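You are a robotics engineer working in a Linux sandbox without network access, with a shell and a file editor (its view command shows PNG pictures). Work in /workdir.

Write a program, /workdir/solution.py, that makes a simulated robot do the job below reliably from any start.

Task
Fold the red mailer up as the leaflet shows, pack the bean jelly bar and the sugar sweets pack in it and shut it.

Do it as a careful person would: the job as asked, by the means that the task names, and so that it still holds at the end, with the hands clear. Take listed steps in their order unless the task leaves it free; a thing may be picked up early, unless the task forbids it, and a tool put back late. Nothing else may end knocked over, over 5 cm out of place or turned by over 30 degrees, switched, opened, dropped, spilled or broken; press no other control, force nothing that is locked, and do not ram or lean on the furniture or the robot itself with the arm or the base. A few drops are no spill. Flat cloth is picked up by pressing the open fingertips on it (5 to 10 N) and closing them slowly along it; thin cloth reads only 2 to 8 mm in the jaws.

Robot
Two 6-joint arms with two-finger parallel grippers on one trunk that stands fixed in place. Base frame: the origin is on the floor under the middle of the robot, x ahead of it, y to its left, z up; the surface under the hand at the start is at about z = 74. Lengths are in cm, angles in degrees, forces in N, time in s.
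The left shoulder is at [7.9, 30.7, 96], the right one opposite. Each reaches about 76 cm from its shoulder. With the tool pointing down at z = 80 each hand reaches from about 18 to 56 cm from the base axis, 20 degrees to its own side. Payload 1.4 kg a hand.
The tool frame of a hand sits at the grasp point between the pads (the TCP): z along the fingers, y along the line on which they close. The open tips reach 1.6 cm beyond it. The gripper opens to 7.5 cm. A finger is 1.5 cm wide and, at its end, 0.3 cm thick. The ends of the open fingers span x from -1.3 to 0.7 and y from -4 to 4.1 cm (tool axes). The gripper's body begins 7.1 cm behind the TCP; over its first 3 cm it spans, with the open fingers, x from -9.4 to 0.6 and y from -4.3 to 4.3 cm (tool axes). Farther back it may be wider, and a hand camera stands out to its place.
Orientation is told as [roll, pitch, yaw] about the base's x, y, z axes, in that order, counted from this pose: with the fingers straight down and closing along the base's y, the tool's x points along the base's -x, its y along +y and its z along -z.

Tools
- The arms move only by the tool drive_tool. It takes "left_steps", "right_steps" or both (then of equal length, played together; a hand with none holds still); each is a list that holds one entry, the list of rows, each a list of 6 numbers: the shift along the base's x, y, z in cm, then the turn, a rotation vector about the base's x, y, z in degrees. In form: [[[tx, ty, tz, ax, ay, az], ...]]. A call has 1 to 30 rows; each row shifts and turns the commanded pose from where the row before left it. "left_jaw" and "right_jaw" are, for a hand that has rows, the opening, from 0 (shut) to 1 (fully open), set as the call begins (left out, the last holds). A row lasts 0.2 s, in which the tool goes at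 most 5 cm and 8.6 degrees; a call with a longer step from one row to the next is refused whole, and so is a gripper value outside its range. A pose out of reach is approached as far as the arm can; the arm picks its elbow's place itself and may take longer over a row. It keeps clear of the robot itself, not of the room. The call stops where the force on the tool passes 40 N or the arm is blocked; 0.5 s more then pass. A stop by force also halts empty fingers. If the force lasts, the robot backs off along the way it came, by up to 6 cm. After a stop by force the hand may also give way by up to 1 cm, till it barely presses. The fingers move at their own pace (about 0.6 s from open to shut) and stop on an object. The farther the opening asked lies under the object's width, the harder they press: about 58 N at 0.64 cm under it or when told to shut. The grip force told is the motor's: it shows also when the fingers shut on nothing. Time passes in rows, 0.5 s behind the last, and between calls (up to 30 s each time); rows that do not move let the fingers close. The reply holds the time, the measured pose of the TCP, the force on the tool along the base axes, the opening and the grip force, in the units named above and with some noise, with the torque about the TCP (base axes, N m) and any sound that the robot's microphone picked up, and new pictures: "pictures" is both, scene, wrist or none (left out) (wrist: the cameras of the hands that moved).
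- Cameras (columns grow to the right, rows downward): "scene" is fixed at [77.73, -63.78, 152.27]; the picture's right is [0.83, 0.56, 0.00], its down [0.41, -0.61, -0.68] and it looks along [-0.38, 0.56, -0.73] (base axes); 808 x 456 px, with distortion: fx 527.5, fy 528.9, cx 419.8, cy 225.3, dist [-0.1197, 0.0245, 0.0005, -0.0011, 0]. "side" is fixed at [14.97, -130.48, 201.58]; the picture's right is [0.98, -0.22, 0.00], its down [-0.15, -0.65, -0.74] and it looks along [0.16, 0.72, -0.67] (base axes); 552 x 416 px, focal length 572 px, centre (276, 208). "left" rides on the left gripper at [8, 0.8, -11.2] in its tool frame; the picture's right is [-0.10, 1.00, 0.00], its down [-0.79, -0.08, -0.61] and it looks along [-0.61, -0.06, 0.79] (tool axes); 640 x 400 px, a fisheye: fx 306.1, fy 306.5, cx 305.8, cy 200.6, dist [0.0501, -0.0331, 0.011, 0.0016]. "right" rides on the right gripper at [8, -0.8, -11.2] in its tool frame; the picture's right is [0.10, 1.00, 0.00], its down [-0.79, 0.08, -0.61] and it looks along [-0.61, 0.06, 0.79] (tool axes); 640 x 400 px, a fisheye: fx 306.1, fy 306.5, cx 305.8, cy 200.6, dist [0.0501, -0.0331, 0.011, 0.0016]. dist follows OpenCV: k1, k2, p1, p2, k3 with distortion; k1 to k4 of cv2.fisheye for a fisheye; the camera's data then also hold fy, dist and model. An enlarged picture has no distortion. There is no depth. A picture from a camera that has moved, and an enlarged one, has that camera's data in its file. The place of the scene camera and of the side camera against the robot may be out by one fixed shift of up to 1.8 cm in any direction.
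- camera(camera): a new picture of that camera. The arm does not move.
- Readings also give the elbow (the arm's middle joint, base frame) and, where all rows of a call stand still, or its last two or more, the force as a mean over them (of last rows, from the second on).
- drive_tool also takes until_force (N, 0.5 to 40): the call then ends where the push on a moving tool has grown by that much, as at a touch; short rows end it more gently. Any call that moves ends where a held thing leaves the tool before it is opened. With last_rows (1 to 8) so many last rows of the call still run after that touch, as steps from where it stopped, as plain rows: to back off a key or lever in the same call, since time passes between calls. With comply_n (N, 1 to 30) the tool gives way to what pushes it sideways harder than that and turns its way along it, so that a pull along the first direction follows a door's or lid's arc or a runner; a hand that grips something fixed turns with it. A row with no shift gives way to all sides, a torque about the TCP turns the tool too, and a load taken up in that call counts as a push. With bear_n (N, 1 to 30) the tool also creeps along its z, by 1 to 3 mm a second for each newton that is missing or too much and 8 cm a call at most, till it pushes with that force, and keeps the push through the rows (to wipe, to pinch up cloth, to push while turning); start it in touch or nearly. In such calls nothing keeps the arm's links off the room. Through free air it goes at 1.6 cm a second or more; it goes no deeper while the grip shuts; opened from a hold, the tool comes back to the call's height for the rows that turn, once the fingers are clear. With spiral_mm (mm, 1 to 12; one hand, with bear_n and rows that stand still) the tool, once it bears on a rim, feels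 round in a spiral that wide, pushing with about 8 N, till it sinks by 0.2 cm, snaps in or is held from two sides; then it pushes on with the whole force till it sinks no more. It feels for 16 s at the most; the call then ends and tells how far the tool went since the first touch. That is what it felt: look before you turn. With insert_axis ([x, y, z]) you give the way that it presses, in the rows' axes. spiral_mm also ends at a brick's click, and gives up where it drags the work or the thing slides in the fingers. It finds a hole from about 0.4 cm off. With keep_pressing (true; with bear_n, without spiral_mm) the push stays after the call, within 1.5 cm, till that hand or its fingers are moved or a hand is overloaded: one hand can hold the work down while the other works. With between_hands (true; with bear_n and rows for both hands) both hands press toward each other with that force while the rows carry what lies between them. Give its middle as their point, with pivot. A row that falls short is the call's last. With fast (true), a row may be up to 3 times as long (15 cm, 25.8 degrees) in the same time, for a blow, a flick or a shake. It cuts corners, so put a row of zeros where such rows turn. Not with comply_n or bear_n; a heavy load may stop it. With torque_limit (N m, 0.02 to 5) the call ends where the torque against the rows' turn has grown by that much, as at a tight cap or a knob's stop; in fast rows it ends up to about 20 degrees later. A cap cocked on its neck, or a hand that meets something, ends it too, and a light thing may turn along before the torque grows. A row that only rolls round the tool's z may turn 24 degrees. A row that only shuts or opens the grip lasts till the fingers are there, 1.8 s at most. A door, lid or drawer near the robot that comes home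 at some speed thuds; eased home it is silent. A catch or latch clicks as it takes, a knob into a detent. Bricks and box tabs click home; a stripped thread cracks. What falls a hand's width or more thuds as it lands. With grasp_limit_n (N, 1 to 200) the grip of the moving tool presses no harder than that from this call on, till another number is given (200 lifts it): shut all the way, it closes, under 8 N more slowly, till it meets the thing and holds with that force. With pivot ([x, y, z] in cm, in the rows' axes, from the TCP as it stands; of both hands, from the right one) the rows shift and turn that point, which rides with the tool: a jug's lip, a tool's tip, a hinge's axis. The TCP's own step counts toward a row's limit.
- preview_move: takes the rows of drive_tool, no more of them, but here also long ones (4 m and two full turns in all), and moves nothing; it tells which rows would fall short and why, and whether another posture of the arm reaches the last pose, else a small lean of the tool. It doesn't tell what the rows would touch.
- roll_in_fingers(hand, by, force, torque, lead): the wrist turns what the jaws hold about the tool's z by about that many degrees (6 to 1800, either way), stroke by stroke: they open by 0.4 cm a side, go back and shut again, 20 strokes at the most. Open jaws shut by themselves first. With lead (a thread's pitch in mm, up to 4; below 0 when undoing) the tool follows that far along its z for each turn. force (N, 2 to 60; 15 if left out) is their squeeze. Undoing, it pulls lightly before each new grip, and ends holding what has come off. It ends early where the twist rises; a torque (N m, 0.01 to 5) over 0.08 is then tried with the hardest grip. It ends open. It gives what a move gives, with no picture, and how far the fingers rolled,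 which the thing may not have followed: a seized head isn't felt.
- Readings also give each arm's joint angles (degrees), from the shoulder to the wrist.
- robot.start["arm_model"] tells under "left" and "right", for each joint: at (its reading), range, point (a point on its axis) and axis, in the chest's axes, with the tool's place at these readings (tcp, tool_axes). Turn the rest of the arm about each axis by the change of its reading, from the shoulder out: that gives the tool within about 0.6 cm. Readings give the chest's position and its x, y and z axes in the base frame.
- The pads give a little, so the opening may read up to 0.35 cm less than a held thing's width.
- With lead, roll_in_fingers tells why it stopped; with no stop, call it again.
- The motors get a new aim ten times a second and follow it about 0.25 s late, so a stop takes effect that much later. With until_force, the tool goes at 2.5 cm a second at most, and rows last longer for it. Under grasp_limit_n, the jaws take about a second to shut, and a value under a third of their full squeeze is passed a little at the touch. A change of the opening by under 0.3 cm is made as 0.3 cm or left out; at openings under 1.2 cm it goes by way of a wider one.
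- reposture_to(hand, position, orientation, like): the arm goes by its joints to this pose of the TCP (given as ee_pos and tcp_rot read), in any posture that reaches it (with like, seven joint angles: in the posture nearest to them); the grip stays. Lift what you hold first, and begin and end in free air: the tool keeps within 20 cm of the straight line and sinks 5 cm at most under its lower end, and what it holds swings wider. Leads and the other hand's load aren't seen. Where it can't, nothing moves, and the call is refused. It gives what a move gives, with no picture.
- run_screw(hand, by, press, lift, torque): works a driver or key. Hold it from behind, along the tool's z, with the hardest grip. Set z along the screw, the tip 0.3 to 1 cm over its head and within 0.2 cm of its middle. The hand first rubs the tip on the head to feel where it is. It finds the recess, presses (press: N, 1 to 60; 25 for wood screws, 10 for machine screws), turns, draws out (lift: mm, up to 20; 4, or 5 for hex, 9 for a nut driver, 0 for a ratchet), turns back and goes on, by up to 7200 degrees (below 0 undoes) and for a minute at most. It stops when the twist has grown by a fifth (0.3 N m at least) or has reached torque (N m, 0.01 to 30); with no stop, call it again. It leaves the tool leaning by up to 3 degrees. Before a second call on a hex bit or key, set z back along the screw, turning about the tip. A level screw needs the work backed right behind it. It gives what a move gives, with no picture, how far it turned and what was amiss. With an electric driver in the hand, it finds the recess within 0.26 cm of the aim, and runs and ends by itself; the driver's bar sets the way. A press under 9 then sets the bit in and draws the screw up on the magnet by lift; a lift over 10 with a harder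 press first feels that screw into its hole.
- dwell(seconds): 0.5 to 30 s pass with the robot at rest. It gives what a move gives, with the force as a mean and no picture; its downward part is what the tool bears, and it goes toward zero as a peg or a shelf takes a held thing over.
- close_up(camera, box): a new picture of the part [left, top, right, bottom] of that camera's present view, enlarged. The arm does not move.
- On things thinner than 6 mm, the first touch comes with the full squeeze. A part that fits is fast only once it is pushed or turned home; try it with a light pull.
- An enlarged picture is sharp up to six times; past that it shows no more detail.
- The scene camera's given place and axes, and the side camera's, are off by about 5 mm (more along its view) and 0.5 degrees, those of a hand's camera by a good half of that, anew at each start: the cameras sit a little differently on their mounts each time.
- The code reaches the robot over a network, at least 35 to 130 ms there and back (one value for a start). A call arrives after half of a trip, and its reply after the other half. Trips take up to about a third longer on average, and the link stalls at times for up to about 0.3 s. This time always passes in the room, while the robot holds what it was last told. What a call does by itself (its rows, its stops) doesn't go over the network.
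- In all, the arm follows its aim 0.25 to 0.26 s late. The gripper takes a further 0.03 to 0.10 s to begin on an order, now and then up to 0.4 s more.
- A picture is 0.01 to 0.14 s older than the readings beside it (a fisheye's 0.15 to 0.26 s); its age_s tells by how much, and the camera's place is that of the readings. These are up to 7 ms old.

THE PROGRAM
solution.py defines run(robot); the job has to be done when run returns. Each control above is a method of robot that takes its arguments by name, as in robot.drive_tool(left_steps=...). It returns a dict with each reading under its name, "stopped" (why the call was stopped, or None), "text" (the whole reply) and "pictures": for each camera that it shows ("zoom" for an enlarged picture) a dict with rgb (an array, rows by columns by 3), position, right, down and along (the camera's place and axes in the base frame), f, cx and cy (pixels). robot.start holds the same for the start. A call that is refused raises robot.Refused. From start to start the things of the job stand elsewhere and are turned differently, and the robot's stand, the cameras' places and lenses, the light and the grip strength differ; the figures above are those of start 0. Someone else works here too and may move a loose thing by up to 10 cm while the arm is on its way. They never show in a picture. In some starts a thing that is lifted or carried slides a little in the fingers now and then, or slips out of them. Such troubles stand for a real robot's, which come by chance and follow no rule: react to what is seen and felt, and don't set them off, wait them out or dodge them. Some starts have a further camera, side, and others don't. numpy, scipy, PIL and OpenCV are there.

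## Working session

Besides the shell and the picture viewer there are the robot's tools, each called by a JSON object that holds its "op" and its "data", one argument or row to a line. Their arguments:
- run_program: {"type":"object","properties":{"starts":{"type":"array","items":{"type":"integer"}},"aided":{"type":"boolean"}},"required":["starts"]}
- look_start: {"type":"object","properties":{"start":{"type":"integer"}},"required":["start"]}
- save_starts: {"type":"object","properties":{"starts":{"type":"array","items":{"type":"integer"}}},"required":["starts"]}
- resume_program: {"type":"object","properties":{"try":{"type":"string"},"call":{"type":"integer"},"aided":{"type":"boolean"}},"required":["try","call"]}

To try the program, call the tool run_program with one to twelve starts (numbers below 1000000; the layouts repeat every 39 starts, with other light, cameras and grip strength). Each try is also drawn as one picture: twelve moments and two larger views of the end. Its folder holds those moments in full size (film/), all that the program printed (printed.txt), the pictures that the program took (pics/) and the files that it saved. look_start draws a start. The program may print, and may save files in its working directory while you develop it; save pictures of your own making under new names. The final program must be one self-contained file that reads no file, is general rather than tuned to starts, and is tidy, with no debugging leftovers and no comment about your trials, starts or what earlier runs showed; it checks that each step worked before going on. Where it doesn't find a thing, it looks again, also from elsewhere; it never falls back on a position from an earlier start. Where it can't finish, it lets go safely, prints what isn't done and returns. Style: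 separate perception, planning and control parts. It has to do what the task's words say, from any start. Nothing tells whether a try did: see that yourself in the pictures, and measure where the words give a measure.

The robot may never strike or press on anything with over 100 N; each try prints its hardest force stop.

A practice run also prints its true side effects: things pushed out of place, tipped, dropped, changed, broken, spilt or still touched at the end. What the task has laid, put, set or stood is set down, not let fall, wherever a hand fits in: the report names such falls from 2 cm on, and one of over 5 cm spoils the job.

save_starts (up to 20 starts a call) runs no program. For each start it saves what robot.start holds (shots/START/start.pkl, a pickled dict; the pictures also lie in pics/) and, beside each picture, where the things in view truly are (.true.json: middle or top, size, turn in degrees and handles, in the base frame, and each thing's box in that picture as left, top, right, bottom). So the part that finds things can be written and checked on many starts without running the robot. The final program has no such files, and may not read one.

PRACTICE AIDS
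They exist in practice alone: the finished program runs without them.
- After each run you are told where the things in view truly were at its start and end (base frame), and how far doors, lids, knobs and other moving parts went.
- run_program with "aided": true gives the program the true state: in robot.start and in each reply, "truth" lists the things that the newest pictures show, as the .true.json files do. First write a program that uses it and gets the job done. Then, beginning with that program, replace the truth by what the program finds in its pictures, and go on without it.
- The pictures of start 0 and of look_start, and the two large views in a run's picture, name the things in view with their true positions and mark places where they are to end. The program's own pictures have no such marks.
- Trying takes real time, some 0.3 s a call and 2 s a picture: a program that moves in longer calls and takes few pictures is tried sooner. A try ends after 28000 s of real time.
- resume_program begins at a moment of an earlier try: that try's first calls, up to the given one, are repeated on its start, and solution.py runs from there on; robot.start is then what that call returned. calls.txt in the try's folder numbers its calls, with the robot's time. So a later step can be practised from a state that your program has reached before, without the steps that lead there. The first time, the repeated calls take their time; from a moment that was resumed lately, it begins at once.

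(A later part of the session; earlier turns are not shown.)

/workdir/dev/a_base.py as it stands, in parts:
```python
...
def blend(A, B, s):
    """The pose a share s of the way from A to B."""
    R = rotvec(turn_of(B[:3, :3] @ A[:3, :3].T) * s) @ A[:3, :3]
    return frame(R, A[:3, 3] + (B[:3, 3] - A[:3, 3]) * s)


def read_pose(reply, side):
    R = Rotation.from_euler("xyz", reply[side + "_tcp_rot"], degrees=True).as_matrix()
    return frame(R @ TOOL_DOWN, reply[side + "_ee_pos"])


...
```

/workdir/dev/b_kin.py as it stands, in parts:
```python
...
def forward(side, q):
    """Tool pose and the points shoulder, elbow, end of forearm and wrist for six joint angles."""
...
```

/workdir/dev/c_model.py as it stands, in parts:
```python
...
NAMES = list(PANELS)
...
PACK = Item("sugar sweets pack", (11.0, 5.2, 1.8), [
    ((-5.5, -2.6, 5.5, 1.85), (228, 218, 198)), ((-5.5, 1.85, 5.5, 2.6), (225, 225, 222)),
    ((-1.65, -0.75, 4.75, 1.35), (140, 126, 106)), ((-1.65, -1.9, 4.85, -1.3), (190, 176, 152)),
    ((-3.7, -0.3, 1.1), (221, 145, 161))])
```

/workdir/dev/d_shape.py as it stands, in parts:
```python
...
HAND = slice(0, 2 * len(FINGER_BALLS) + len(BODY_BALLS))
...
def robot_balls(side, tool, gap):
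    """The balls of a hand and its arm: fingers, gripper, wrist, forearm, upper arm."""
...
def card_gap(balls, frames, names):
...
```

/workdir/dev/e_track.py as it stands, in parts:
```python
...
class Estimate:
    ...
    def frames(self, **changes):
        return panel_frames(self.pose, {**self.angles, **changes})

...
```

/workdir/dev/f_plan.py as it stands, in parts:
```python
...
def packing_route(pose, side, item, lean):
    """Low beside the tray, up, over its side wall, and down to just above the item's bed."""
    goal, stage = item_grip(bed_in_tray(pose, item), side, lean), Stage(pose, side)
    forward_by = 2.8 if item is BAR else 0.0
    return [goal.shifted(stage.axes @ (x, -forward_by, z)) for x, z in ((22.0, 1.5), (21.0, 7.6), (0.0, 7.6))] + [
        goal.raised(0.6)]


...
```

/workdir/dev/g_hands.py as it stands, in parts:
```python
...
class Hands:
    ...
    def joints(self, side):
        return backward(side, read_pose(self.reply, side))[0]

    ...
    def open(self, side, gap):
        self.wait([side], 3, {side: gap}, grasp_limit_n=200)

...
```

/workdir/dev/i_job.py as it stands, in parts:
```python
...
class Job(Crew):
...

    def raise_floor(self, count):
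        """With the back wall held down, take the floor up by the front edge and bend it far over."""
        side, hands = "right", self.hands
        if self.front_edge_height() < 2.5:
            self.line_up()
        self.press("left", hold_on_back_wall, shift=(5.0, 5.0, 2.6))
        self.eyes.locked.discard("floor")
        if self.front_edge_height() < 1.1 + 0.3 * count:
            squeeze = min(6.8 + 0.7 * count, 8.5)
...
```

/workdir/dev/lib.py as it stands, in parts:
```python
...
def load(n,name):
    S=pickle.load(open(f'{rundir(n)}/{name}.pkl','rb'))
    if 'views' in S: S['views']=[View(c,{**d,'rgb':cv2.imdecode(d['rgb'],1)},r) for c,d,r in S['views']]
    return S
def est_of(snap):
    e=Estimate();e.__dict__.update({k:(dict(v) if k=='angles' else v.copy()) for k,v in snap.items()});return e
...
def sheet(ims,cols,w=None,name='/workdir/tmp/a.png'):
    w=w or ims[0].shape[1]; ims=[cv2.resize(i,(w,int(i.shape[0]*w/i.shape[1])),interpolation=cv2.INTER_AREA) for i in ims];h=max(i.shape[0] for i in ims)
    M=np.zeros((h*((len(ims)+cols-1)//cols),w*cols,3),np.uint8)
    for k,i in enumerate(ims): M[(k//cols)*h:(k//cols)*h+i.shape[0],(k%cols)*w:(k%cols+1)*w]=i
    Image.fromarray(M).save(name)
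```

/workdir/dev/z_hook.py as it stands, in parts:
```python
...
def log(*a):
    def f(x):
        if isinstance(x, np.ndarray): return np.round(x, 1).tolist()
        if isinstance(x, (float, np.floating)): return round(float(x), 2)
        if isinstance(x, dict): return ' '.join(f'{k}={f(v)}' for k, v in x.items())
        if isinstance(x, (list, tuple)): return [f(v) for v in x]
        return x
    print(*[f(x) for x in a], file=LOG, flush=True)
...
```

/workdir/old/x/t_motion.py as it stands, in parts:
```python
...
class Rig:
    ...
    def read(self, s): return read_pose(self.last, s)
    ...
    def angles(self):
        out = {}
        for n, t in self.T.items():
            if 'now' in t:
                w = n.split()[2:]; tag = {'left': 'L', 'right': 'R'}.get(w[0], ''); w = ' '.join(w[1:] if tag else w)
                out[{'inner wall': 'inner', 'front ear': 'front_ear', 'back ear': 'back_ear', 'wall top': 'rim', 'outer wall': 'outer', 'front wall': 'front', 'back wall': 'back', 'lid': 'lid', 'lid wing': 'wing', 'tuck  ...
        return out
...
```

```bash
cd /workdir/runs; grep -h "END" 080_*/log.txt; echo; sed -n '/lay the sugar/,/bend the right wing/p' 080_start20/log.txt | cut -c1-190; grep -n "lay_in\|set_down\|take" 080_start20/where.txt | tail -14 | cut -c1-150; for s in 35; do echo "#### $s"; sed -n '/lock the right side #0/,/lock the right side #2/p' 080_start$s/log.txt | sed -e 's/roll_side:/r/; s/come_to:[0-9]*<//' | cut -c1-190; done
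```

```text
END 924 calls 1529.6 s; real 2200 cpu 81
END 626 calls 1108.8 s; real 1786 cpu 50
END 763 calls 1310.2 s; real 1889 cpu 71
END 533 calls 958.7 s; real 1402 cpu 46
END 523 calls 985.8 s; real 1492 cpu 45
END 734 calls 1283.9 s; real 1828 cpu 69

== [542] lay the sugar sweets pack in #0
  [543] suga right 0.77 [43.1, -38.9, 177.0] true [42.5, -38.7, 74.9] 179.0 0 
  [545] suga right 0.87 [42.9, -39.1, 178.5] true [42.5, -38.7, 74.9] 179.0 0 
[552] 1026s lay_in:2101<logged:2393 [38.3, -0.6, -0.3] off [0.4, -0.1, 0.0] rimR=91(T82) innerR=88(T98) rimL=91(T86) m0.84/0.14 0s 
  [554] ! the right forearm leant on something, up to 4 N lay_in:2105<logged:2393
  [560] suga right 0.76 [35.6, -0.7, -90.0] true [35.5, -0.4, 74.9] -90.0 0 
== [561] bend the right wing #0
548:548 1022.5 drive_tool  take:1781<lay_in:2099<logged:2393 r2 p[42.2, -38.5, 76.9] F[0, 0, -3] g5.17
549:549 1026.5 drive_tool  lay_in:2100<logged:2393<_hpersist:2394 r17 p[35.5, -22.6, 77.4] F[3, 0, -2] g5.17
550:550 1026.5 close_up scene lay_in:2101<logged:2393<_hpersist:2394
551:551 1026.5 close_up side lay_in:2101<logged:2393<_hpersist:2394
552:552 1026.5 camera right lay_in:2101<logged:2393<_hpersist:2394
553:553 1030.3 drive_tool  lay_in:2104<logged:2393<_hpersist:2394 r13 p[36.2, -1.2, 84.1] F[-5, -6, 0] g5.17
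554:554 1032.3 drive_tool  lay_in:2105<logged:2393<_hpersist:2394 r7 p[35.7, -1.1, 76.9] F[0, -1, 2] g5.17
555:555 1033.2 drive_tool  set_down:1791<lay_in:2106<logged:2393 r2 p[35.6, -1.2, 76.5] F[1, 0, 0] g5.17
556:556 1034.2 drive_tool  set_down:1791<lay_in:2106<logged:2393 r2 p[35.6, -1.3, 76.5] F[0, 1, -2] g5.17
557:557 1035.4 drive_tool  set_down:1793<lay_in:2106<logged:2393 r3 p[35.6, -1.3, 76.0] F[-2, -3, 2] g5.17
558:558 1036.8 drive_tool  set_down:1794<lay_in:2106<logged:2393 r3 p[35.6, -1.3, 76.0] F[-2, -2, 2] g5.88
559:559 1038.9 drive_tool  lay_in:2107<logged:2393<_hpersist:2394 r8 p[35.7, -1.5, 83.6] F[0, 0, -2] g5.88
560:560 1038.9 camera right lay_in:2109<logged:2393<_hpersist:2394
561:561 1043.5 drive_tool  travel:1625<park:1633<lay_in:2110 r14 p[29.8, -31.2, 96.5] F[-4, 0, -1] g5.88
#### 35
== [283] lock the right side #0
== [283] raise the right side #0
[287] 620s lift_side:1964 [38.3, -0.5, -0.3] off [0.1, 0.2, 0.2] back=64(T68) lid=11(T7) m0.87/0.05 1s 
[298] 638s lift_side:1973 [38.3, -0.5, -0.4] off [0.0, 0.1, 0.1] back=64(T68) lid=12(T7) rimR=15 m0.82/0.05 1s 
[310] 675s lift_side:1987<logged:2393 [38.3, -0.6, -0.4] off [0.0, 0.0, 0.1] back=64(T68) lid=12(T7) front_earR=77(T80) back_earR=75 outerR=51 m0.72/0.06 1s 
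[314] 680s straighten:1935 [38.4, -0.5, -0.3] off [0.1, 0.1, 0.2] back=64(T68) lid=12(T7) back_earR=73(T77) m0.74/0.06 0s 
[323] 695s straighten:1935 [38.2, -0.5, -0.4] off [-0.1, 0.2, -0.0] front=86 back=64(T68) lid=12(T7) front_earR=78(T82) m0.80/0.04 0s 
[336] 719s clamp_ears:1993 [38.4, -0.6, -0.3] off [0.0, 0.0, 0.2] back=81 front_earR=78(T82) rimR=12? m0.85/0.04 1s 
[347] 735s r2034 [38.4, -0.8, 0.5] off [-0.0, 0.1, 0.1] lid=9? front_earR=78(T82) outerR=48 front_earL=89 back_earL=90 m0.82/0.06 1s 
[351] r2037 g7.5 at[9.8, -1.0, 11.4] [38.4, -1.0, 0.3] back_earR=89 outerR=88 rimR=17 innerR=2 front_earL=88 front_earR=89 front=85 back_earL=88 floor=0 miss [0.1, -0.0, -0.2] F [1.1, 0.4, -
[353] r2038 g0.24 at[-11.3, 0.4, 0.3] [38.4, -1.0, 0.3] front=92 miss [0.4, 0.6, 0.7] F [0.3, -0.8, 18.7] plan [0.0, 0.0, -22.0]
[355] r2040 g7.49 at[9.7, -1.1, 10.5] [38.4, -1.0, 0.3] outerR=90 miss [0.2, 0.1, -0.1] F [1.9, 0.5, -1.4] plan [-2.0, 0.0, -0.8]
[357] r2040 g7.49 at[7.3, -1.4, 8.6] [38.4, -1.0, 0.3] rimR=47 innerR=12 miss [0.3, 0.4, 0.3] F [3.0, -1.7, 2.4] plan [-2.8, 0.0, -3.2]
[359] r2040 g7.49 at[6.8, -1.5, 7.0] [38.4, -1.0, 0.3] rimR=68 innerR=16 miss [0.2, 0.5, 0.3] F [3.1, -2.8, 3.6] plan [-2.0, 0.0, -4.3]
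[361] r2040 g5.66 at[7.2, -1.5, 6.5] [38.4, -1.0, 0.3] outerR=87 rimR=80 innerR=13 miss [-0.0, 0.5, -0.4] F [3.4, -4.1, 10.9] plan [-1.2, 0.0, -5.0]
[363] r2040 g3.76 at[7.3, -1.4, 6.4] [38.4, -1.0, 0.3] rimR=78 innerR=16 miss [0.3, 0.4, -1.2] F [5.7, -7.8, 17.1] plan [-0.7, 0.0, -5.5]
[365] r2043 g3.41 at[9.2, -1.2, 6.3] [38.4, -1.0, 0.3]  miss [0.1, 0.9, -1.9] F [4.9, -10.5, 24.3] plan [0.0, 0.0, -5.0]
  [365] MISHAP the inner wall does not go over r2045<fold_side:2076<logged:2393
[379] 773s _hpersist:2394<fold_sides:2080 [38.7, -0.3, -0.6] off [0.2, 0.2, -0.1] front_earR=78(T82) back_earR=78 rimR=20(T44) innerR=32(T4) front_earL=79(T64) back_earL=89(T74) m0.83/0.06 1
== [379] lock the right side #1
[383] 777s clamp_ears:1993 [38.5, -0.5, -0.6] off [0.0, 0.1, 0.2] front_earR=82 rimR=46? innerR=5 front_earL=64 back_earL=75 m0.88/0.05 0s 
[393] 792s r2034 [38.5, -0.4, -0.4] off [-0.0, 0.2, 0.1] back=85 front_earL=89(T58) back_earL=90 m0.78/0.05 0s BAD
[398] r2037 g7.46 at[7.2, -1.1, 9.7] [38.6, -0.7, -0.5] outerR=84 rimR=55 innerR=6 front_earL=58 front=83 miss [0.2, 0.1, -0.2] F [1.0, 0.0, -1.9] plan [-1.2, -0.0, 0.0]
[400] r2038 g0.22 at[-11.3, 0.0, 0.1] [38.6, -0.7, -0.5] front_earL=53 miss [0.4, 0.8, 0.9] F [0.6, -1.0, 19.5] plan [0.0, 0.0, -22.0]
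[402] r2040 g7.46 at[7.1, -1.0, 9.5] [38.6, -0.7, -0.5]  miss [0.7, 0.0, -0.6] F [0.6, 1.5, -0.4] plan [-2.0, -0.0, -0.8]
[404] r2040 g7.46 at[6.8, -1.1, 8.7] [38.6, -0.7, -0.5] rimR=63 innerR=9 wingR=-2 miss [0.6, 0.1, -0.3] F [2.3, -1.5, 2.1] plan [-2.8, -0.0, -3.2]
[406] r2040 g7.46 at[6.5, -1.1, 6.9] [38.6, -0.7, -0.5] outerR=82 rimR=82 innerR=12 miss [0.6, 0.1, 0.4] F [3.0, -1.8, 1.9] plan [-2.0, -0.0, -4.3]
[408] r2040 g5.66 at[6.4, -1.1, 6.2] [38.6, -0.7, -0.5] outerR=84 rimR=84 innerR=16 front_earR=101 miss [0.8, 0.1, -0.1] F [2.4, -2.9, 5.5] plan [-1.2, -0.0, -5.0]
[410] r2040 g3.86 at[7.4, -1.0, 6.0] [38.6, -0.7, -0.5] rimR=79 innerR=25 front=84 miss [0.2, 0.0, -0.8] F [4.8, -5.2, 13.6] plan [-0.7, -0.0, -5.5]
[412] r2043 g3.44 at[9.3, -0.8, 5.5] [38.6, -0.7, -0.5] outerR=89 rimR=66 innerR=48 front_earL=50 front_earR=103 miss [-0.1, 0.5, -1.1] F [4.4, -7.7, 17.0] plan [0.0, 0.0, -5.0]
[414] r2043 g3.38 at[9.5, -0.7, 2.5] [38.6, -0.7, -0.5] rimR=83 innerR=68 front_earR=90 miss [-0.2, 0.4, 0.7] F [-0.6, -0.3, 2.9] plan [0.0, 0.0, -4.0]
[416] r2043 g3.38 at[9.3, -0.4, 1.3] [38.6, -0.6, -0.5] innerR=71 back=91 miss [-0.0, 0.1, 0.2] F [-0.8, -1.1, 3.4] plan [0.0, 0.0, -2.0]
[418] r2043 g3.38 at[9.2, -0.2, 0.7] [38.6, -0.6, -0.5]  miss [0.0, -0.1, -0.1] F [-0.1, -1.4, 2.9] plan [0.0, 0.0, 0.0]
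[420] r2046 g0.9 at[10.2, -0.2, 0.6] [38.6, -0.7, -0.5] rimR=69 innerR=111 miss [-0.2, -0.1, -0.1] F [-0.6, 2.4, 0.2] plan [0.0, 0.0, 0.0]
[422] r2047 g0.85 at[10.4, -0.1, 0.6] [38.6, -0.7, -0.5]  miss [0.1, -0.2, -0.1] F [-2.5, 2.5, -1.5] plan [0.0, 0.0, 0.0]
[443] 868s seat_tabs:2071<r2050 [38.6, -0.5, -0.2] off [-0.0, 0.2, 0.0] back=90 front_earR=90(T83) back_earR=90? outerR=52? rimR=60(T48) innerR=45(T66) front_earL=58(T51) m0.79/0.05 0s BAD
== [443] lock the right side #2
```

```bash
cd /workdir/runs; sed -n '/lay the bean/,/bend the left wing/p' 080_start20/log.txt | cut -c1-190; ls 080_start20/pics | awk -F_ '$1>=545 && $1<=575' | tr '\n' ' '; cat /workdir/dev/mont.py
```

```text
== [521] lay the bean jelly bar in #0
  [522] bean left 0.71 [42.9, 38.7, 1.5] true [42.5, 38.6, 74.9] 0.0 0 
  [524] bean left 0.86 [42.7, 38.9, 0.0] true [42.5, 38.6, 74.9] 0.0 0 
[531] 993s lay_in:2101<logged:2393 [38.4, -0.7, -0.5] off [0.5, -0.2, -0.0] rimR=91(T82) rimL=91(T86) innerL=88(T94) m0.76/0.17 0s 
  [539] bean left 0.64 [41.9, -1.3, -90.0] true [41.5, -0.9, 75.2] -91.0 0 
  [540] bean scene 0.51 [50.7, 15.1, -92.5] true [41.5, -0.9, 75.2] -91.0 0 
  [541] bean side 0.49 [50.0, 7.2, -103.0] true [41.5, -0.9, 75.2] -91.0 0 
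== [542] lay the sugar sweets pack in #0
  [543] suga right 0.77 [43.1, -38.9, 177.0] true [42.5, -38.7, 74.9] 179.0 0 
  [545] suga right 0.87 [42.9, -39.1, 178.5] true [42.5, -38.7, 74.9] 179.0 0 
[552] 1026s lay_in:2101<logged:2393 [38.3, -0.6, -0.3] off [0.4, -0.1, 0.0] rimR=91(T82) innerR=88(T98) rimL=91(T86) m0.84/0.14 0s 
  [554] ! the right forearm leant on something, up to 4 N lay_in:2105<logged:2393
  [560] suga right 0.76 [35.6, -0.7, -90.0] true [35.5, -0.4, 74.9] -90.0 0 
== [561] bend the right wing #0
    (lost) match=0.11
  [569] MISHAP the mailer is not seen come_to:1639<grip_card:1692<hold_tuck:2119
[569] 1046s come_to:1639<grip_card:1692 [38.3, -0.6, -0.3] off [2.1, -20.0, -14.8] rimR=91(T82) innerR=88(T98) rimL=91(T86) innerL=88(T94) m0.84/0.27 1s BAD
[578] 1055s _hpersist:2394<bend_lid_flaps:2151 [36.7, 19.4, 14.7] off [0.5, -0.1, 0.2] rimR=82 innerR=98 rimL=87 innerL=93 m0.84/0.16 1s 
== [578] bend the right wing #1
[582] 1058s come_to:1639<grip_card:1692 [36.8, 19.8, 14.6] off [0.6, 0.4, 0.2]  m0.79/0.17 0s 
[595] 1075s slide_home:1907<recentre:1916 [39.1, 0.2, 1.3] off [0.6, -0.1, 0.1]  m0.85/0.12 1s 
[599] 1078s come_to:1639<grip_card:1692 [39.2, 0.1, 0.7] off [0.7, -0.3, -0.4]  m0.73/0.14 0s 
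    (lost) match=0.74 mis=0.25
[612] 1092s come_to:1639<fold:1702 [39.1, 0.2, 0.2] off [0.5, -0.2, -0.9]  m0.64/0.20 1s 
    (lost) match=0.62 mis=0.29
[640] 1147s fold:1711<fold_wing:2126 [39.5, 0.3, -0.1] off [0.6, -0.1, -0.8] tuck=-3(T-7) wingR=101 wingL=4 m0.53/0.18 1s 
== [640] bend the left wing #0
545_zoom.json 545_zoom.png 547_zoom.json 547_zoom.png 562_zoom.json 562_zoom.png 563_zoom.json 563_zoom.png 564_left.json 564_left.png 570_left.json 570_left.png 572_left.json 572_left.png import sys,glob
from PIL import Image,ImageDraw
# mont.py run pattern cols width [from to]
R=sys.argv[1]
if R=='last': R=sorted(glob.glob('/workdir/runs/*'))[-1]
fs=sorted(glob.glob(f'{R}/{sys.argv[2]}'));c=int(sys.argv[3]);w=int(sys.argv[4])
if len(sys.argv)>5: fs=fs[int(sys.argv[5]):int(sys.argv[6])]
ims=[Image.open(f).convert('RGB') for f in fs];h=max(int(i.height*w/i.width) for i in ims)
M=Image.new('RGB',(c*w,h*((len(ims)+c-1)//c)))
for k,(f,i) in enumerate(zip(fs,ims)):
    i=i.resize((w,int(i.height*w/i.width)),Image.LANCZOS);d=ImageDraw.Draw(i);n=f.split('/')[-1][:-4];d.rectangle((0,0,7*len(n)+4,13),fill='black');d.text((2,1),n,fill='yellow');M.paste(i,((k%c)*w,(k//c)*h))
M.save('/workdir/tmp/a.png')
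```

```bash
cd /workdir/runs; cat > /workdir/dev/v.sh <<'EOF'
#!/bin/bash
# v.sh run from to : compact log
sed -n "/$2/,/$3/p" /workdir/runs/$1/log.txt | sed -E 's/roll_side:/r/g; s/come_to:[0-9]*<//; s/<logged:[0-9]*//; s/ plan \[.*//; s/ \[3[0-9.]*, [-0-9.]*, [-0-9.]*\]//; s/, /,/g; s/_ear/E/g; s/front/f/g; s/back/b/g; s/outer/o/g; s/inner/i/g; s/ off \[-?0\.[0-5],-?0\.[0-5],-?[01]\.[0-9]\]//; s/ m0\.[6-9][0-9]\/0\.[01][0-9] [0-9]s//; s/ [0-9]+s / /' | cut -c1-${4:-170}
EOF
chmod +x /workdir/dev/v.sh; for s in 27 9; do echo "#### $s"; /workdir/dev/v.sh 080_start$s 'lock the right side #0' 'lock the right side #1\|lay the' | grep -v "lift_side\|straighten\|raise the"; done; echo "#### 0";  /workdir/dev/v.sh 080_start0 'lock the left side #0' 'lay the' | grep -v "lift_side\|straighten\|raise the" | tail -22
```

```text
#### 27
== [297] lock the right side #0
[351] clampEs:1993 off [0.6,-0.1,-0.1] b=82 fER=77(T82) 
[361] r2034 fER=76(T82) oR=47 fEL=89 bEL=89 
[364] r2037 g7.45 at[9.8,-1.0,11.7] fEL=89 fER=90 oR=90 rimR=14 iR=3 bEL=89 bER=90 floor=0 miss [0.2,-0.0,-0.5] F [1.0,-0.8,-2.1]
[366] r2038 g0.24 at[-11.0,0.4,0.3] f=92 miss [0.4,0.6,0.7] F [-0.9,-2.1,22.9]
[368] r2040 g7.42 at[9.7,-0.9,10.9] rimR=16 miss [0.2,-0.1,-0.5] F [3.1,-0.2,-0.7]
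[370] r2040 g7.42 at[7.3,-1.2,9.1] rimR=46 iR=12 miss [0.3,0.2,-0.2] F [4.1,-1.9,1.6]
[372] r2040 g7.42 at[6.7,-1.2,7.4] rimR=68 iR=15 miss [0.3,0.2,-0.1] F [2.4,-0.9,2.9]
[374] r2040 g5.7 at[7.0,-1.2,6.7] rimR=77 miss [0.2,0.2,-0.6] F [4.3,-2.9,9.5]
[376] r2040 g3.86 at[7.3,-1.2,6.6] oR=88 miss [0.4,0.2,-1.4] F [5.1,-6.1,15.3]
[378] r2043 g3.4 at[9.3,-0.9,6.6] iR=18 miss [-0.0,0.6,-2.2] F [4.6,-10.1,22.3]
  [378] MISHAP the i wall does not go over r2045<fold_side:2076
[392] _hpersist:2394<fold_sides:2080 off [0.6,0.0,-0.3] fER=76(T83) bER=87(T81) oR=52 rimR=36(T42) iR=14(T5) fEL=81 bEL=89(T73) BAD
== [392] lock the right side #1
#### 9
== [311] lock the right side #0
[362] clampEs:1993 f=83 b=82 fER=82 bER=77? 
[373] r2034 f=89(T84) oR=48 fEL=89 bEL=89 
[378] r2037 g7.49 at[9.8,-1.0,11.5] fER=90 f=84 oR=89 rimR=12 iR=4 bER=89 fEL=89 bEL=90 floor=0 miss [0.4,0.0,-0.3] F [2.0,0.5,-2.4]
[380] r2038 g0.22 at[-10.9,-0.1,0.4] f=87 miss [-0.0,0.9,0.6] F [-0.8,-3.1,23.4]
[382] r2040 g7.49 at[9.5,-1.2,10.7] rimR=14 miss [0.5,0.2,-0.2] F [0.5,1.3,-2.0]
[384] r2040 g7.49 at[7.3,-1.6,8.7] rimR=46 iR=14 miss [0.3,0.6,0.2] F [4.1,-2.1,1.8]
[386] r2040 g7.49 at[6.8,-1.7,6.9] rimR=74 miss [0.3,0.7,0.4] F [3.5,-0.6,3.3]
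[388] r2040 g5.69 at[7.0,-1.7,5.6] rimR=94 miss [0.1,0.7,0.5] F [4.6,-3.9,4.3]
[390] r2040 g3.78 at[7.4,-1.6,4.8] rimR=98 iR=24 miss [0.2,0.6,0.4] F [2.5,-2.6,4.7]
[392] r2043 g3.42 at[9.3,-1.2,3.9] iR=36 miss [-0.0,0.9,0.5] F [1.9,-3.4,3.7]
[394] r2043 g3.42 at[9.3,-0.9,3.0] iR=45 miss [0.0,0.6,0.2] F [0.0,-0.2,5.0]
[396] r2043 g3.42 at[9.2,-0.5,1.6] iR=54 b=86 miss [0.0,0.2,-0.1] F [-0.1,-1.3,3.6]
[398] r2043 g3.42 at[9.2,-0.3,1.0] iR=57 miss [0.1,0.0,-0.4] F [1.0,-2.6,3.9]
[400] r2046 g1.04 at[10.2,-0.3,1.0] rimR=72 iR=108 miss [-0.2,0.0,-0.5] F [0.9,-0.1,-0.9]
[402] r2047 g0.86 at[10.4,-0.2,1.0]  miss [0.1,-0.1,-0.4] F [-2.6,1.8,1.0]
  [405] ! heard: click,click seat_tabs:2058<r2050
[418] seat_tabs:2071<r2050 b=90? fER=90 bER=90? oR=89 rimR=91(T86) iR=88(T93) 
== [418] lock the left side #0
[427] press:1687 f=87(T91) rimR=91(T86) iR=88(T93) fEL=90(T79) bEL=89(T75) BAD
[468] hold_side_wall:2005 fEL=79(T85) 
[477] r2034 f=84(T88) fEL=79(T85) rimL=18(T12) 
[482] r2037 g7.49 at[-9.3,-1.0,11.1] rimR=86 iR=94 oL=90 rimL=16 iL=4 miss [-0.2,0.0,-0.1] F [-0.5,0.0,-1.7]
[484] r2038 g0.86 at[11.0,-0.8,2.1]  miss [-0.2,0.7,0.6] F [1.5,-1.2,20.3]
[486] r2040 g7.49 at[-9.0,-1.1,10.7] rimL=20 iL=6 miss [-0.5,0.1,-0.4] F [-2.0,0.9,-1.2]
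[488] r2040 g7.49 at[-6.9,-1.4,8.8] rimL=48 iL=14 miss [-0.7,0.4,0.1] F [-3.6,-2.1,3.1]
[490] r2040 g7.49 at[-6.4,-1.4,7.0] rimL=73 miss [-0.7,0.4,0.3] F [-1.6,-0.6,3.7]
[492] r2040 g5.69 at[-7.1,-1.5,5.8] oL=84 rimL=91 iL=18 miss [-0.0,0.5,0.3] F [-3.3,-2.9,5.5]
[494] r2040 g3.78 at[-7.5,-1.5,4.9] oL=88 iL=32 miss [-0.2,0.5,0.4] F [-1.1,-0.9,4.2]
[496] r2043 g3.42 at[-9.4,-1.2,3.9] rimL=98 iL=39 miss [0.1,0.9,0.5] F [-1.2,-3.6,5.7]
[498] r2043 g3.42 at[-9.3,-1.0,2.8] iL=49 miss [0.1,0.7,0.4] F [1.3,-1.5,4.3]
[500] r2043 g3.42 at[-9.3,-0.6,1.4] iL=56 miss [0.0,0.3,0.1] F [-0.2,-2.7,3.0]
[502] r2043 g3.42 at[-9.2,-0.2,0.7] iL=58 miss [-0.0,-0.1,-0.2] F [-0.1,-1.7,3.7]
[504] r2046 g0.86 at[-10.2,-0.2,0.7] oL=90 rimL=71 iL=109 miss [0.3,-0.1,-0.1] F [-2.5,-1.6,0.6]
[506] r2047 g0.86 at[-10.4,-0.1,0.7]  miss [-0.1,-0.2,-0.1] F [1.7,1.4,-0.7]
  [512] ! left hand out of reach,approached as far as the arm can: row 1 (row 1: the arm can't take that pose from this posture; short by 0.0 cm and 3.0 degrees) seat_tab
  [512] MISHAP out of reach seat_tabs:2056<r2050<fold_side:2076
[527] _hpersist:2394<fold_sides:2080 f=88? fEL=80(T90) bEL=79(T90) oL=91 rimL=77 iL=37(T101) BAD
== [527] lay the bean jelly bar in #0
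#### 0
[562] press:1687 rimR=91(T70) iR=88(T109) fEL=90(T76) bEL=90(T74) BAD
[605] hold_side_wall:2005 fEL=76(T82) 
[613] r2034 fEL=76(T82) rimL=15(T10) 
[617] r2037 g7.51 at[-9.5,-1.3,11.3] iR=107 rimR=74 iL=4 rimL=14 oL=90 bEL=90 fEL=90 wingR=-1 miss [-0.2,0.3,-0.2] F [-1.3,-0.9,-1.6]
[619] r2038 g0.84 at[11.1,-0.2,2.5]  miss [-0.4,0.3,0.2] F [0.4,-0.4,22.6]
[621] r2040 g7.48 at[-9.3,-1.4,10.5] iL=6 rimL=17 miss [-0.3,0.4,-0.2] F [-1.3,-0.4,-0.9]
[623] r2040 g7.48 at[-7.1,-1.7,8.7] iL=14 rimL=48 miss [-0.5,0.7,0.3] F [-3.2,-1.5,2.8]
[625] r2040 g7.51 at[-6.7,-1.8,6.8] rimL=75 miss [-0.4,0.8,0.5] F [-2.8,-1.6,2.4]
[627] r2040 g5.7 at[-7.2,-1.8,5.7] iL=20 rimL=88 miss [0.1,0.8,0.4] F [-2.9,-1.9,4.7]
[629] r2040 g3.78 at[-7.3,-1.7,4.9] iL=30 rimL=91 f=85 miss [-0.3,0.7,0.3] F [-2.3,-2.0,5.1]
[631] r2043 g3.4 at[-9.4,-1.4,3.9] iL=43 rimL=93 miss [0.1,1.1,0.5] F [-1.2,-3.6,4.2]
[633] r2043 g3.4 at[-9.3,-1.2,2.7] iL=52 rimL=95 miss [0.1,0.9,0.5] F [1.3,-0.7,3.5]
[635] r2043 g3.4 at[-9.3,-0.9,1.3] iL=58 miss [0.0,0.6,0.2] F [0.2,-0.6,3.5]
[637] r2043 g3.4 at[-9.3,-0.6,0.7] iL=60 miss [0.0,0.3,-0.2] F [0.7,-0.9,3.5]
[639] r2046 g0.89 at[-10.3,-0.6,0.8] iL=111 rimL=69 miss [0.4,0.3,-0.3] F [-0.3,-0.8,4.3]
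[641] r2047 g0.84 at[-10.5,-0.6,0.9]  miss [-0.0,0.3,-0.3] F [1.8,1.2,2.0]
  [645] ! left hand out of reach,approached as far as the arm can: row 27 (row 27: the arm would meet the robot's body; short by 0.4 cm and 1.0 degrees) seat_tabs:2059<r2
  [645] MISHAP out of reach seat_tabs:2059<r2050<fold_side:2076
  [647] ! stopped in row 1 (left hand): the arm was blocked; the commanded pose is now the measured one leave:1648<b_off:1674
  [648] MISHAP stopped in row 1 (left hand): the arm was blocked; the commanded pose is now the measured one leave:1648<b_off:1674<_hpersist:2394
[664] _hpersist:2394<fold_sides:2080 iR=109(T105) fEL=81(T90) bEL=78(T90) oL=90 rimL=50(T70) iL=31(T109) BAD
== [664] lay the bean jelly bar in #0
```

```bash
cd /workdir/dev; cat > /tmp/t.py <<'EOF'
exec(open('/workdir/dev/lib.py').read())
S=load('80.20','L0552'); est=est_of(S['post']); print({k:round(v) for k,v in est.angles.items()}, {n[11:]:t['now'] for n,t in S['truth'].items() if 'now' in t and ('lid' in n or 'back wall' in n or 'tuck' in n)})
F=est.frames()
for lean in (0,.15,.3,.45):
    R=packing_route(est.pose,'right',PACK,lean); o=[]
    for s in np.linspace(0,1,8):
        B=robot_balls('right',blend(R[1].pose,R[2].pose,s),5.2); g=[card_gap(B[k:k+1],F,NAMES) for k in range(len(B))]; o.append('%.1f(%d)'%(min(g),np.argmin(g)))
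    print(lean,o)
print(HAND, [ (np.round(read_pose(v.raw[2],'right')[:3,2],2)) for v in S['views'][:1] if hasattr(v,'raw')], S['views'][0].joints['right'])
print(np.round(forward('right',S['views'][0].joints['right'])[0],2))
EOF
python3 /tmp/t.py; python3 - <<'EOF'
exec(open('/workdir/dev/lib.py').read())
S=load('80.20','L0552'); est=est_of(S['post']); I=load('80.20','I0560'); S2=load('80.20','L0569')
sheet([v.rgb for v in S['views']]+[I['views'][0].rgb]+[v.rgb for v in S2['views'][:2]],3,480)
EOF
```

```text
{'floor': 0, 'front': 89, 'back': 89, 'lid': 7, 'tuck': 1, 'front_earR': 90, 'back_earR': 90, 'outerR': 89, 'rimR': 91, 'innerR': 88, 'wingR': 1, 'front_earL': 90, 'back_earL': 90, 'outerL': 89, 'rimL': 91, 'innerL': 88, 'wingL': 2} {'back wall': 89.1, 'left lid wing': 1.4, 'right lid wing': 0.5, 'lid': 6.4, 'tuck flap': 0.6}
0 ['2.3(48)', '-0.1(48)', '-1.3(48)', '-1.1(48)', '-0.9(48)', '-0.7(48)', '-0.5(48)', '-0.1(48)']
0.15 ['2.8(25)', '2.6(48)', '0.3(48)', '-0.6(48)', '-0.4(48)', '-0.2(48)', '-0.0(48)', '0.1(48)']
0.3 ['3.0(25)', '2.8(25)', '2.6(48)', '0.5(48)', '-0.1(48)', '0.1(48)', '0.3(48)', '0.5(48)']
0.45 ['3.4(25)', '2.9(24)', '2.7(25)', '1.9(13)', '0.3(48)', '0.1(48)', '0.3(48)', '0.6(48)']
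slice(0, 47, None) [] [ 20.2  30.5 116.8  37.2  86.9 -68.8]
[[ -0.02  -1.    -0.09  35.44]
 [ -1.     0.02   0.02 -22.57]
 [ -0.02   0.09  -1.    77.35]
 [  0.     0.     0.     1.  ]]
```

View /workdir/tmp/a.png

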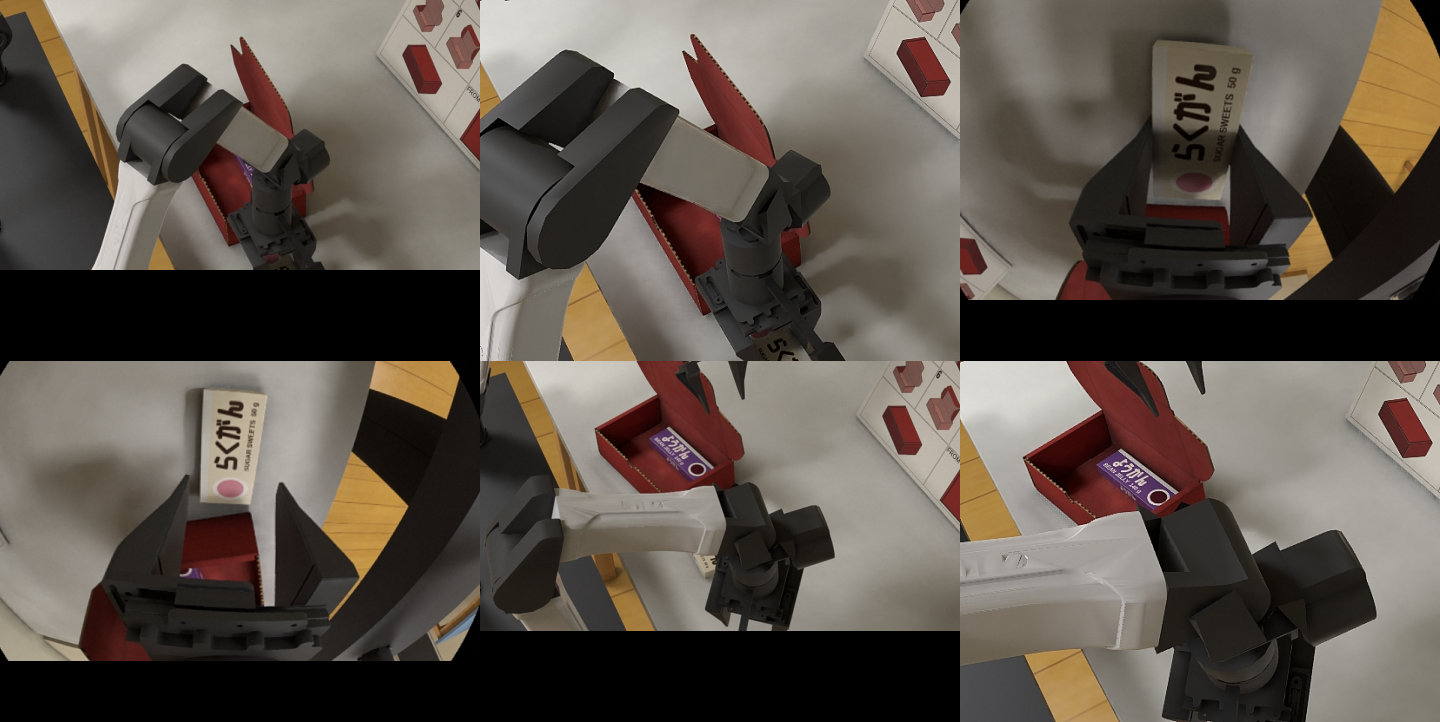

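```bash
cd /workdir/runs; echo "### 13"; /workdir/dev/v.sh 080_start13 'lock the right side #0' 'lock the right side #2' 130 | grep -v "lift_side\|straighten\|raise the" | sed -E 's/ miss \[[^]]*\]//' | head -42; echo "### 0";  /workdir/dev/v.sh 080_start0 'lock the right side #0' 'lock the left' 130 | grep -v "lift_side\|straighten\|raise the\|r204[03]" | sed -E 's/ miss \[[^]]*\]//'; echo "### 20"; /workdir/dev/v.sh 080_start20 'lock the right side #0' 'lay the' 130 | grep "click\|r203[78]\|==\|MISH"| sed -E 's/ miss \[[^]]*\]//'; echo; /workdir/dev/v.sh 080_start13 'bend the back' 'fold the left front' 150 | sed -E 's/raise_floor/rf/g'
```

```text
### 13
== [344] lock the right side #0
[418] clampEs:1993 b=81 fER=72(T82) iR=-2(T1) fEL=76 
[428] r2034 b=85 fER=72(T82) oR=49 fEL=89 bEL=91 
[433] r2037 g7.49 at[10.1,-1.1,11.3] fER=90 oR=90 rimR=11 iR=2 bER=90 fEL=89 bEL=89 floor=0 F [0.7,-0.5,-2.2]
[435] r2038 g0.26 at[-11.0,0.2,0.3] f=90 wingR=-4 F [-0.6,-2.1,21.2]
[437] r2040 g7.49 at[9.9,-0.9,10.6] rimR=13 iR=4 F [2.9,-0.3,-2.1]
[439] r2040 g7.49 at[7.6,-1.2,8.6] rimR=28 iR=35 F [5.3,-4.5,3.8]
[441] r2040 g7.46 at[7.3,-1.3,7.0] iR=66 F [5.6,-3.4,5.8]
[443] r2040 g5.68 at[7.0,-1.3,5.6] iR=87 F [2.4,-1.3,2.9]
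[445] r2040 g3.8 at[7.3,-1.6,4.4] iR=104 F [0.2,-0.3,3.5]
[447] r2043 g3.4 at[9.5,-1.5,3.2] rimR=26 iR=119 wingR=-5 F [0.8,-2.6,2.2]
[449] r2043 g3.4 at[9.5,-1.3,2.2] iR=126 b=91 F [0.2,-2.3,2.1]
[451] r2043 g3.4 at[9.5,-1.0,0.8] rimR=24 iR=128 F [0.4,-0.5,1.9]
[453] r2043 g3.4 at[9.5,-0.7,0.3]  F [1.6,-2.5,3.0]
[455] r2046 g1.68 at[10.2,-0.6,0.4] rimR=41 F [0.7,-1.5,2.6]
[457] r2047 g0.89 at[10.7,-0.6,0.4] rimR=55 iR=124 F [-0.8,-2.0,2.8]
[478] seat_tabs:2071<r2050 b=89 fER=91 bER=90? oR=89 rimR=91(T42) iR=88 bEL=92(T89) BAD
== [478] lock the right side #1
[482] r2034 f=89 rimR=42 iR=90(T87) wingR=-4 bEL=89 
[487] r2037 g7.49 at[11.2,-0.6,4.3] rimR=37 iR=84 F [5.9,0.3,-0.7]
[489] r2038 g0.26 at[-10.9,0.3,0.3]  F [-0.2,-0.9,21.8]
[491] r2040 g5.21 at[10.9,-0.5,4.3] rimR=34 F [5.4,0.2,-0.7]
[493] r2040 g3.66 at[10.7,-0.4,4.4] rimR=36 iR=94 F [5.9,-2.1,0.9]
[495] r2043 g3.27 at[9.6,-1.4,3.1] rimR=44 iR=106 F [1.2,-1.0,1.5]
[497] r2043 g3.27 at[9.6,-1.5,2.1] iR=109 F [0.1,-0.3,2.4]
[499] r2043 g3.27 at[9.5,-1.1,0.8] iR=111 F [-0.2,0.0,2.2]
[501] r2043 g3.27 at[9.5,-0.9,0.4]  F [1.5,-0.4,3.6]
[503] r2046 g0.86 at[10.6,-0.7,0.4] rimR=56 iR=123 F [-0.8,0.5,1.0]
[505] r2047 g0.82 at[10.7,-0.7,0.4] rimR=58 F [-1.5,0.7,0.0]
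[526] seat_tabs:2071<r2050 oR=53 rimR=60(T35) iR=46(T76) BAD
== [526] lock the right side #2
### 0
== [339] lock the right side #0
[402] clampEs:1993 b=82 fER=78(T82) bER=78? rimR=18? 
[412] r2034 b=88 fER=77(T81) fEL=89 bEL=89 
[417] r2037 g7.51 at[9.2,-1.2,11.1] iR=4 fER=90 rimR=22 oR=90 bER=90 bEL=88 fEL=87 floor=0 F [1.6,-0.5,-1.1]
[419] r2038 g0.24 at[-11.2,-0.1,0.1] wingR=-2 F [0.3,-1.6,19.4]
[439] r2046 g0.89 at[10.4,-0.2,0.5] iR=111 rimR=69 F [1.7,-1.5,-0.2]
[441] r2047 g0.86 at[10.5,-0.2,0.5]  F [-1.7,1.8,0.2]
[462] seat_tabs:2071<r2050 f=90? fER=87 bER=90? oR=87 rimR=91(T63) iR=88(T75) BAD
== [462] lock the right side #1
[466] r2034 b=91? rimR=63(T60) iR=75(T71) 
[471] r2037 g7.48 at[11.4,-0.7,4.2] iR=69 rimR=58 oR=86 F [8.1,-0.6,0.0]
[473] r2038 g0.24 at[-11.0,-0.1,-0.0]  F [0.1,0.5,19.7]
[493] _hpersist:2394<fold_sides:2080 f=85? b=82? fER=93(T81) bER=90(T81) oR=51 rimR=68(T50) iR=39(T64) fEL=77(T66) bEL=87(T74) BAD
== [493] lock the right side #2
[497] clampEs:1993 fER=81 bER=81? rimR=50? iR=64 fEL=66 bEL=76 
[509] r2034 b=88? bER=81(T85) fEL=89 bEL=90 
[514] r2037 g7.48 at[10.5,-1.2,4.6] iR=64 rimR=50 oR=90 bEL=92 fEL=93 b=89 F [3.7,0.3,-2.4]
[516] r2038 g0.24 at[-11.1,-0.1,0.2] b=91 wingR=-4 F [2.6,1.3,20.8]
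[530] r2046 g0.92 at[9.9,-0.7,0.4] iR=112 rimR=68 F [0.2,-1.9,0.7]
[532] r2047 g0.89 at[10.0,-0.5,0.4]  F [-4.8,2.9,-1.1]
[553] seat_tabs:2071<r2050 f=89 fER=90 bER=90? oR=89 rimR=91(T70) iR=88(T109) BAD
== [553] lock the left side #0
### 20
== [304] lock the right side #0
== [304] raise the right side #0
[371] r2037 g7.5 at[10.7,-1.0,11.5] fEL=89 f=85 bEL=89 fER=89 oR=86 iR=3 rimR=8 bER=89 floor=0 F [1.6,-0.1,-2.
[373] r2038 g0.25 at[-11.2,-0.1,0.2] f=91 F [1.0,-1.7,20.3]
  [399] ! heard: click,click seat_tabs:2059<r2050
  [400] MISHAP stopped in row 26 (right hand): the arm was blocked; the commanded pose is now the measured one seat_tabs:2059<r205
== [416] lock the left side #0
== [416] raise the left side #0
[476] r2037 g7.5 at[-8.8,-1.0,11.0] oL=90 rimL=25 iL=4 iR=98 rimR=82 F [-0.9,0.6,-2.6]
[478] r2038 g0.85 at[10.9,-0.5,2.2]  F [-0.1,0.1,21.0]
  [504] ! heard: click,click seat_tabs:2059<r2050
== [521] lay the bean jelly bar in #0

== [47] bend the b crease #0
== [47] turn the blank #0
[52] drag:1827  
[61] drag:1839  
== [61] turn the blank #1
[66] drag:1827  
[75] drag:1839  
== [75] turn the blank #2
[80] drag:1827  
[89] drag:1839  
== [89] turn the blank #3
[94] drag:1827  
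[103] drag:1839  
== [103] turn the blank #4
[108] drag:1827  
[115] drag:1839  
== [115] turn the blank #5
[120] drag:1827  
[129] drag:1839  
[142] tune_arms:1729<line_up:1845  
[153] press:1687  
[161] rf:1860  
[166] rf:1863 g7.49 at[2.8,-12.8,-0.2]  miss [-0.2,-0.2,0.2] F [-1.0,-9.6,3.6]
[168] rf:1864 g7.49 at[2.9,-9.7,10.4] f=6 floor=30 miss [-0.3,-0.1,0.3] F [0.1,-6.3,1.1]
[170] rf:1865 g7.49 at[2.6,-14.4,5.5] f=1 floor=5 miss [0.0,-0.3,-0.0] F [1.4,1.8,0.0]
[174] rf:1868 floor=6 
[179] rf:1872 g7.49 at[2.4,-10.4,0.2] floor=7 miss [0.2,0.5,0.5] F [-1.0,-2.9,2.4]
[182] rf:1874 g7.49 at[2.4,14.2,13.0] floor=120 miss [0.2,1.0,1.7] F [-1.6,-5.9,1.4]
[187] rf:1877 g7.49 at[2.4,21.0,8.1] lid=19 oR=-3 bER=-3 b=-19 floor=157 miss [0.2,0.7,0.6] F [-1.7,-6.3,2.5]
[192] rf:1879 g7.49 at[2.7,3.8,16.3] lid=7 oR=-1 bER=-1 b=-7 floor=89 miss [-0.1,0.0,-0.0] F [2.2,3.3,0.4]
[199] rf:1882 floor=89 b=-5? lid=5? roll [0.03,0.81] 
== [199] bend the f crease #0
[203] grip_card:1692 f=6(T2) roll [0.03,0.8] 
[222] slide_home:1907<raise_f:1900 floor=0 f=86? b=63? 
== [222] fold the left f ear in #0
```

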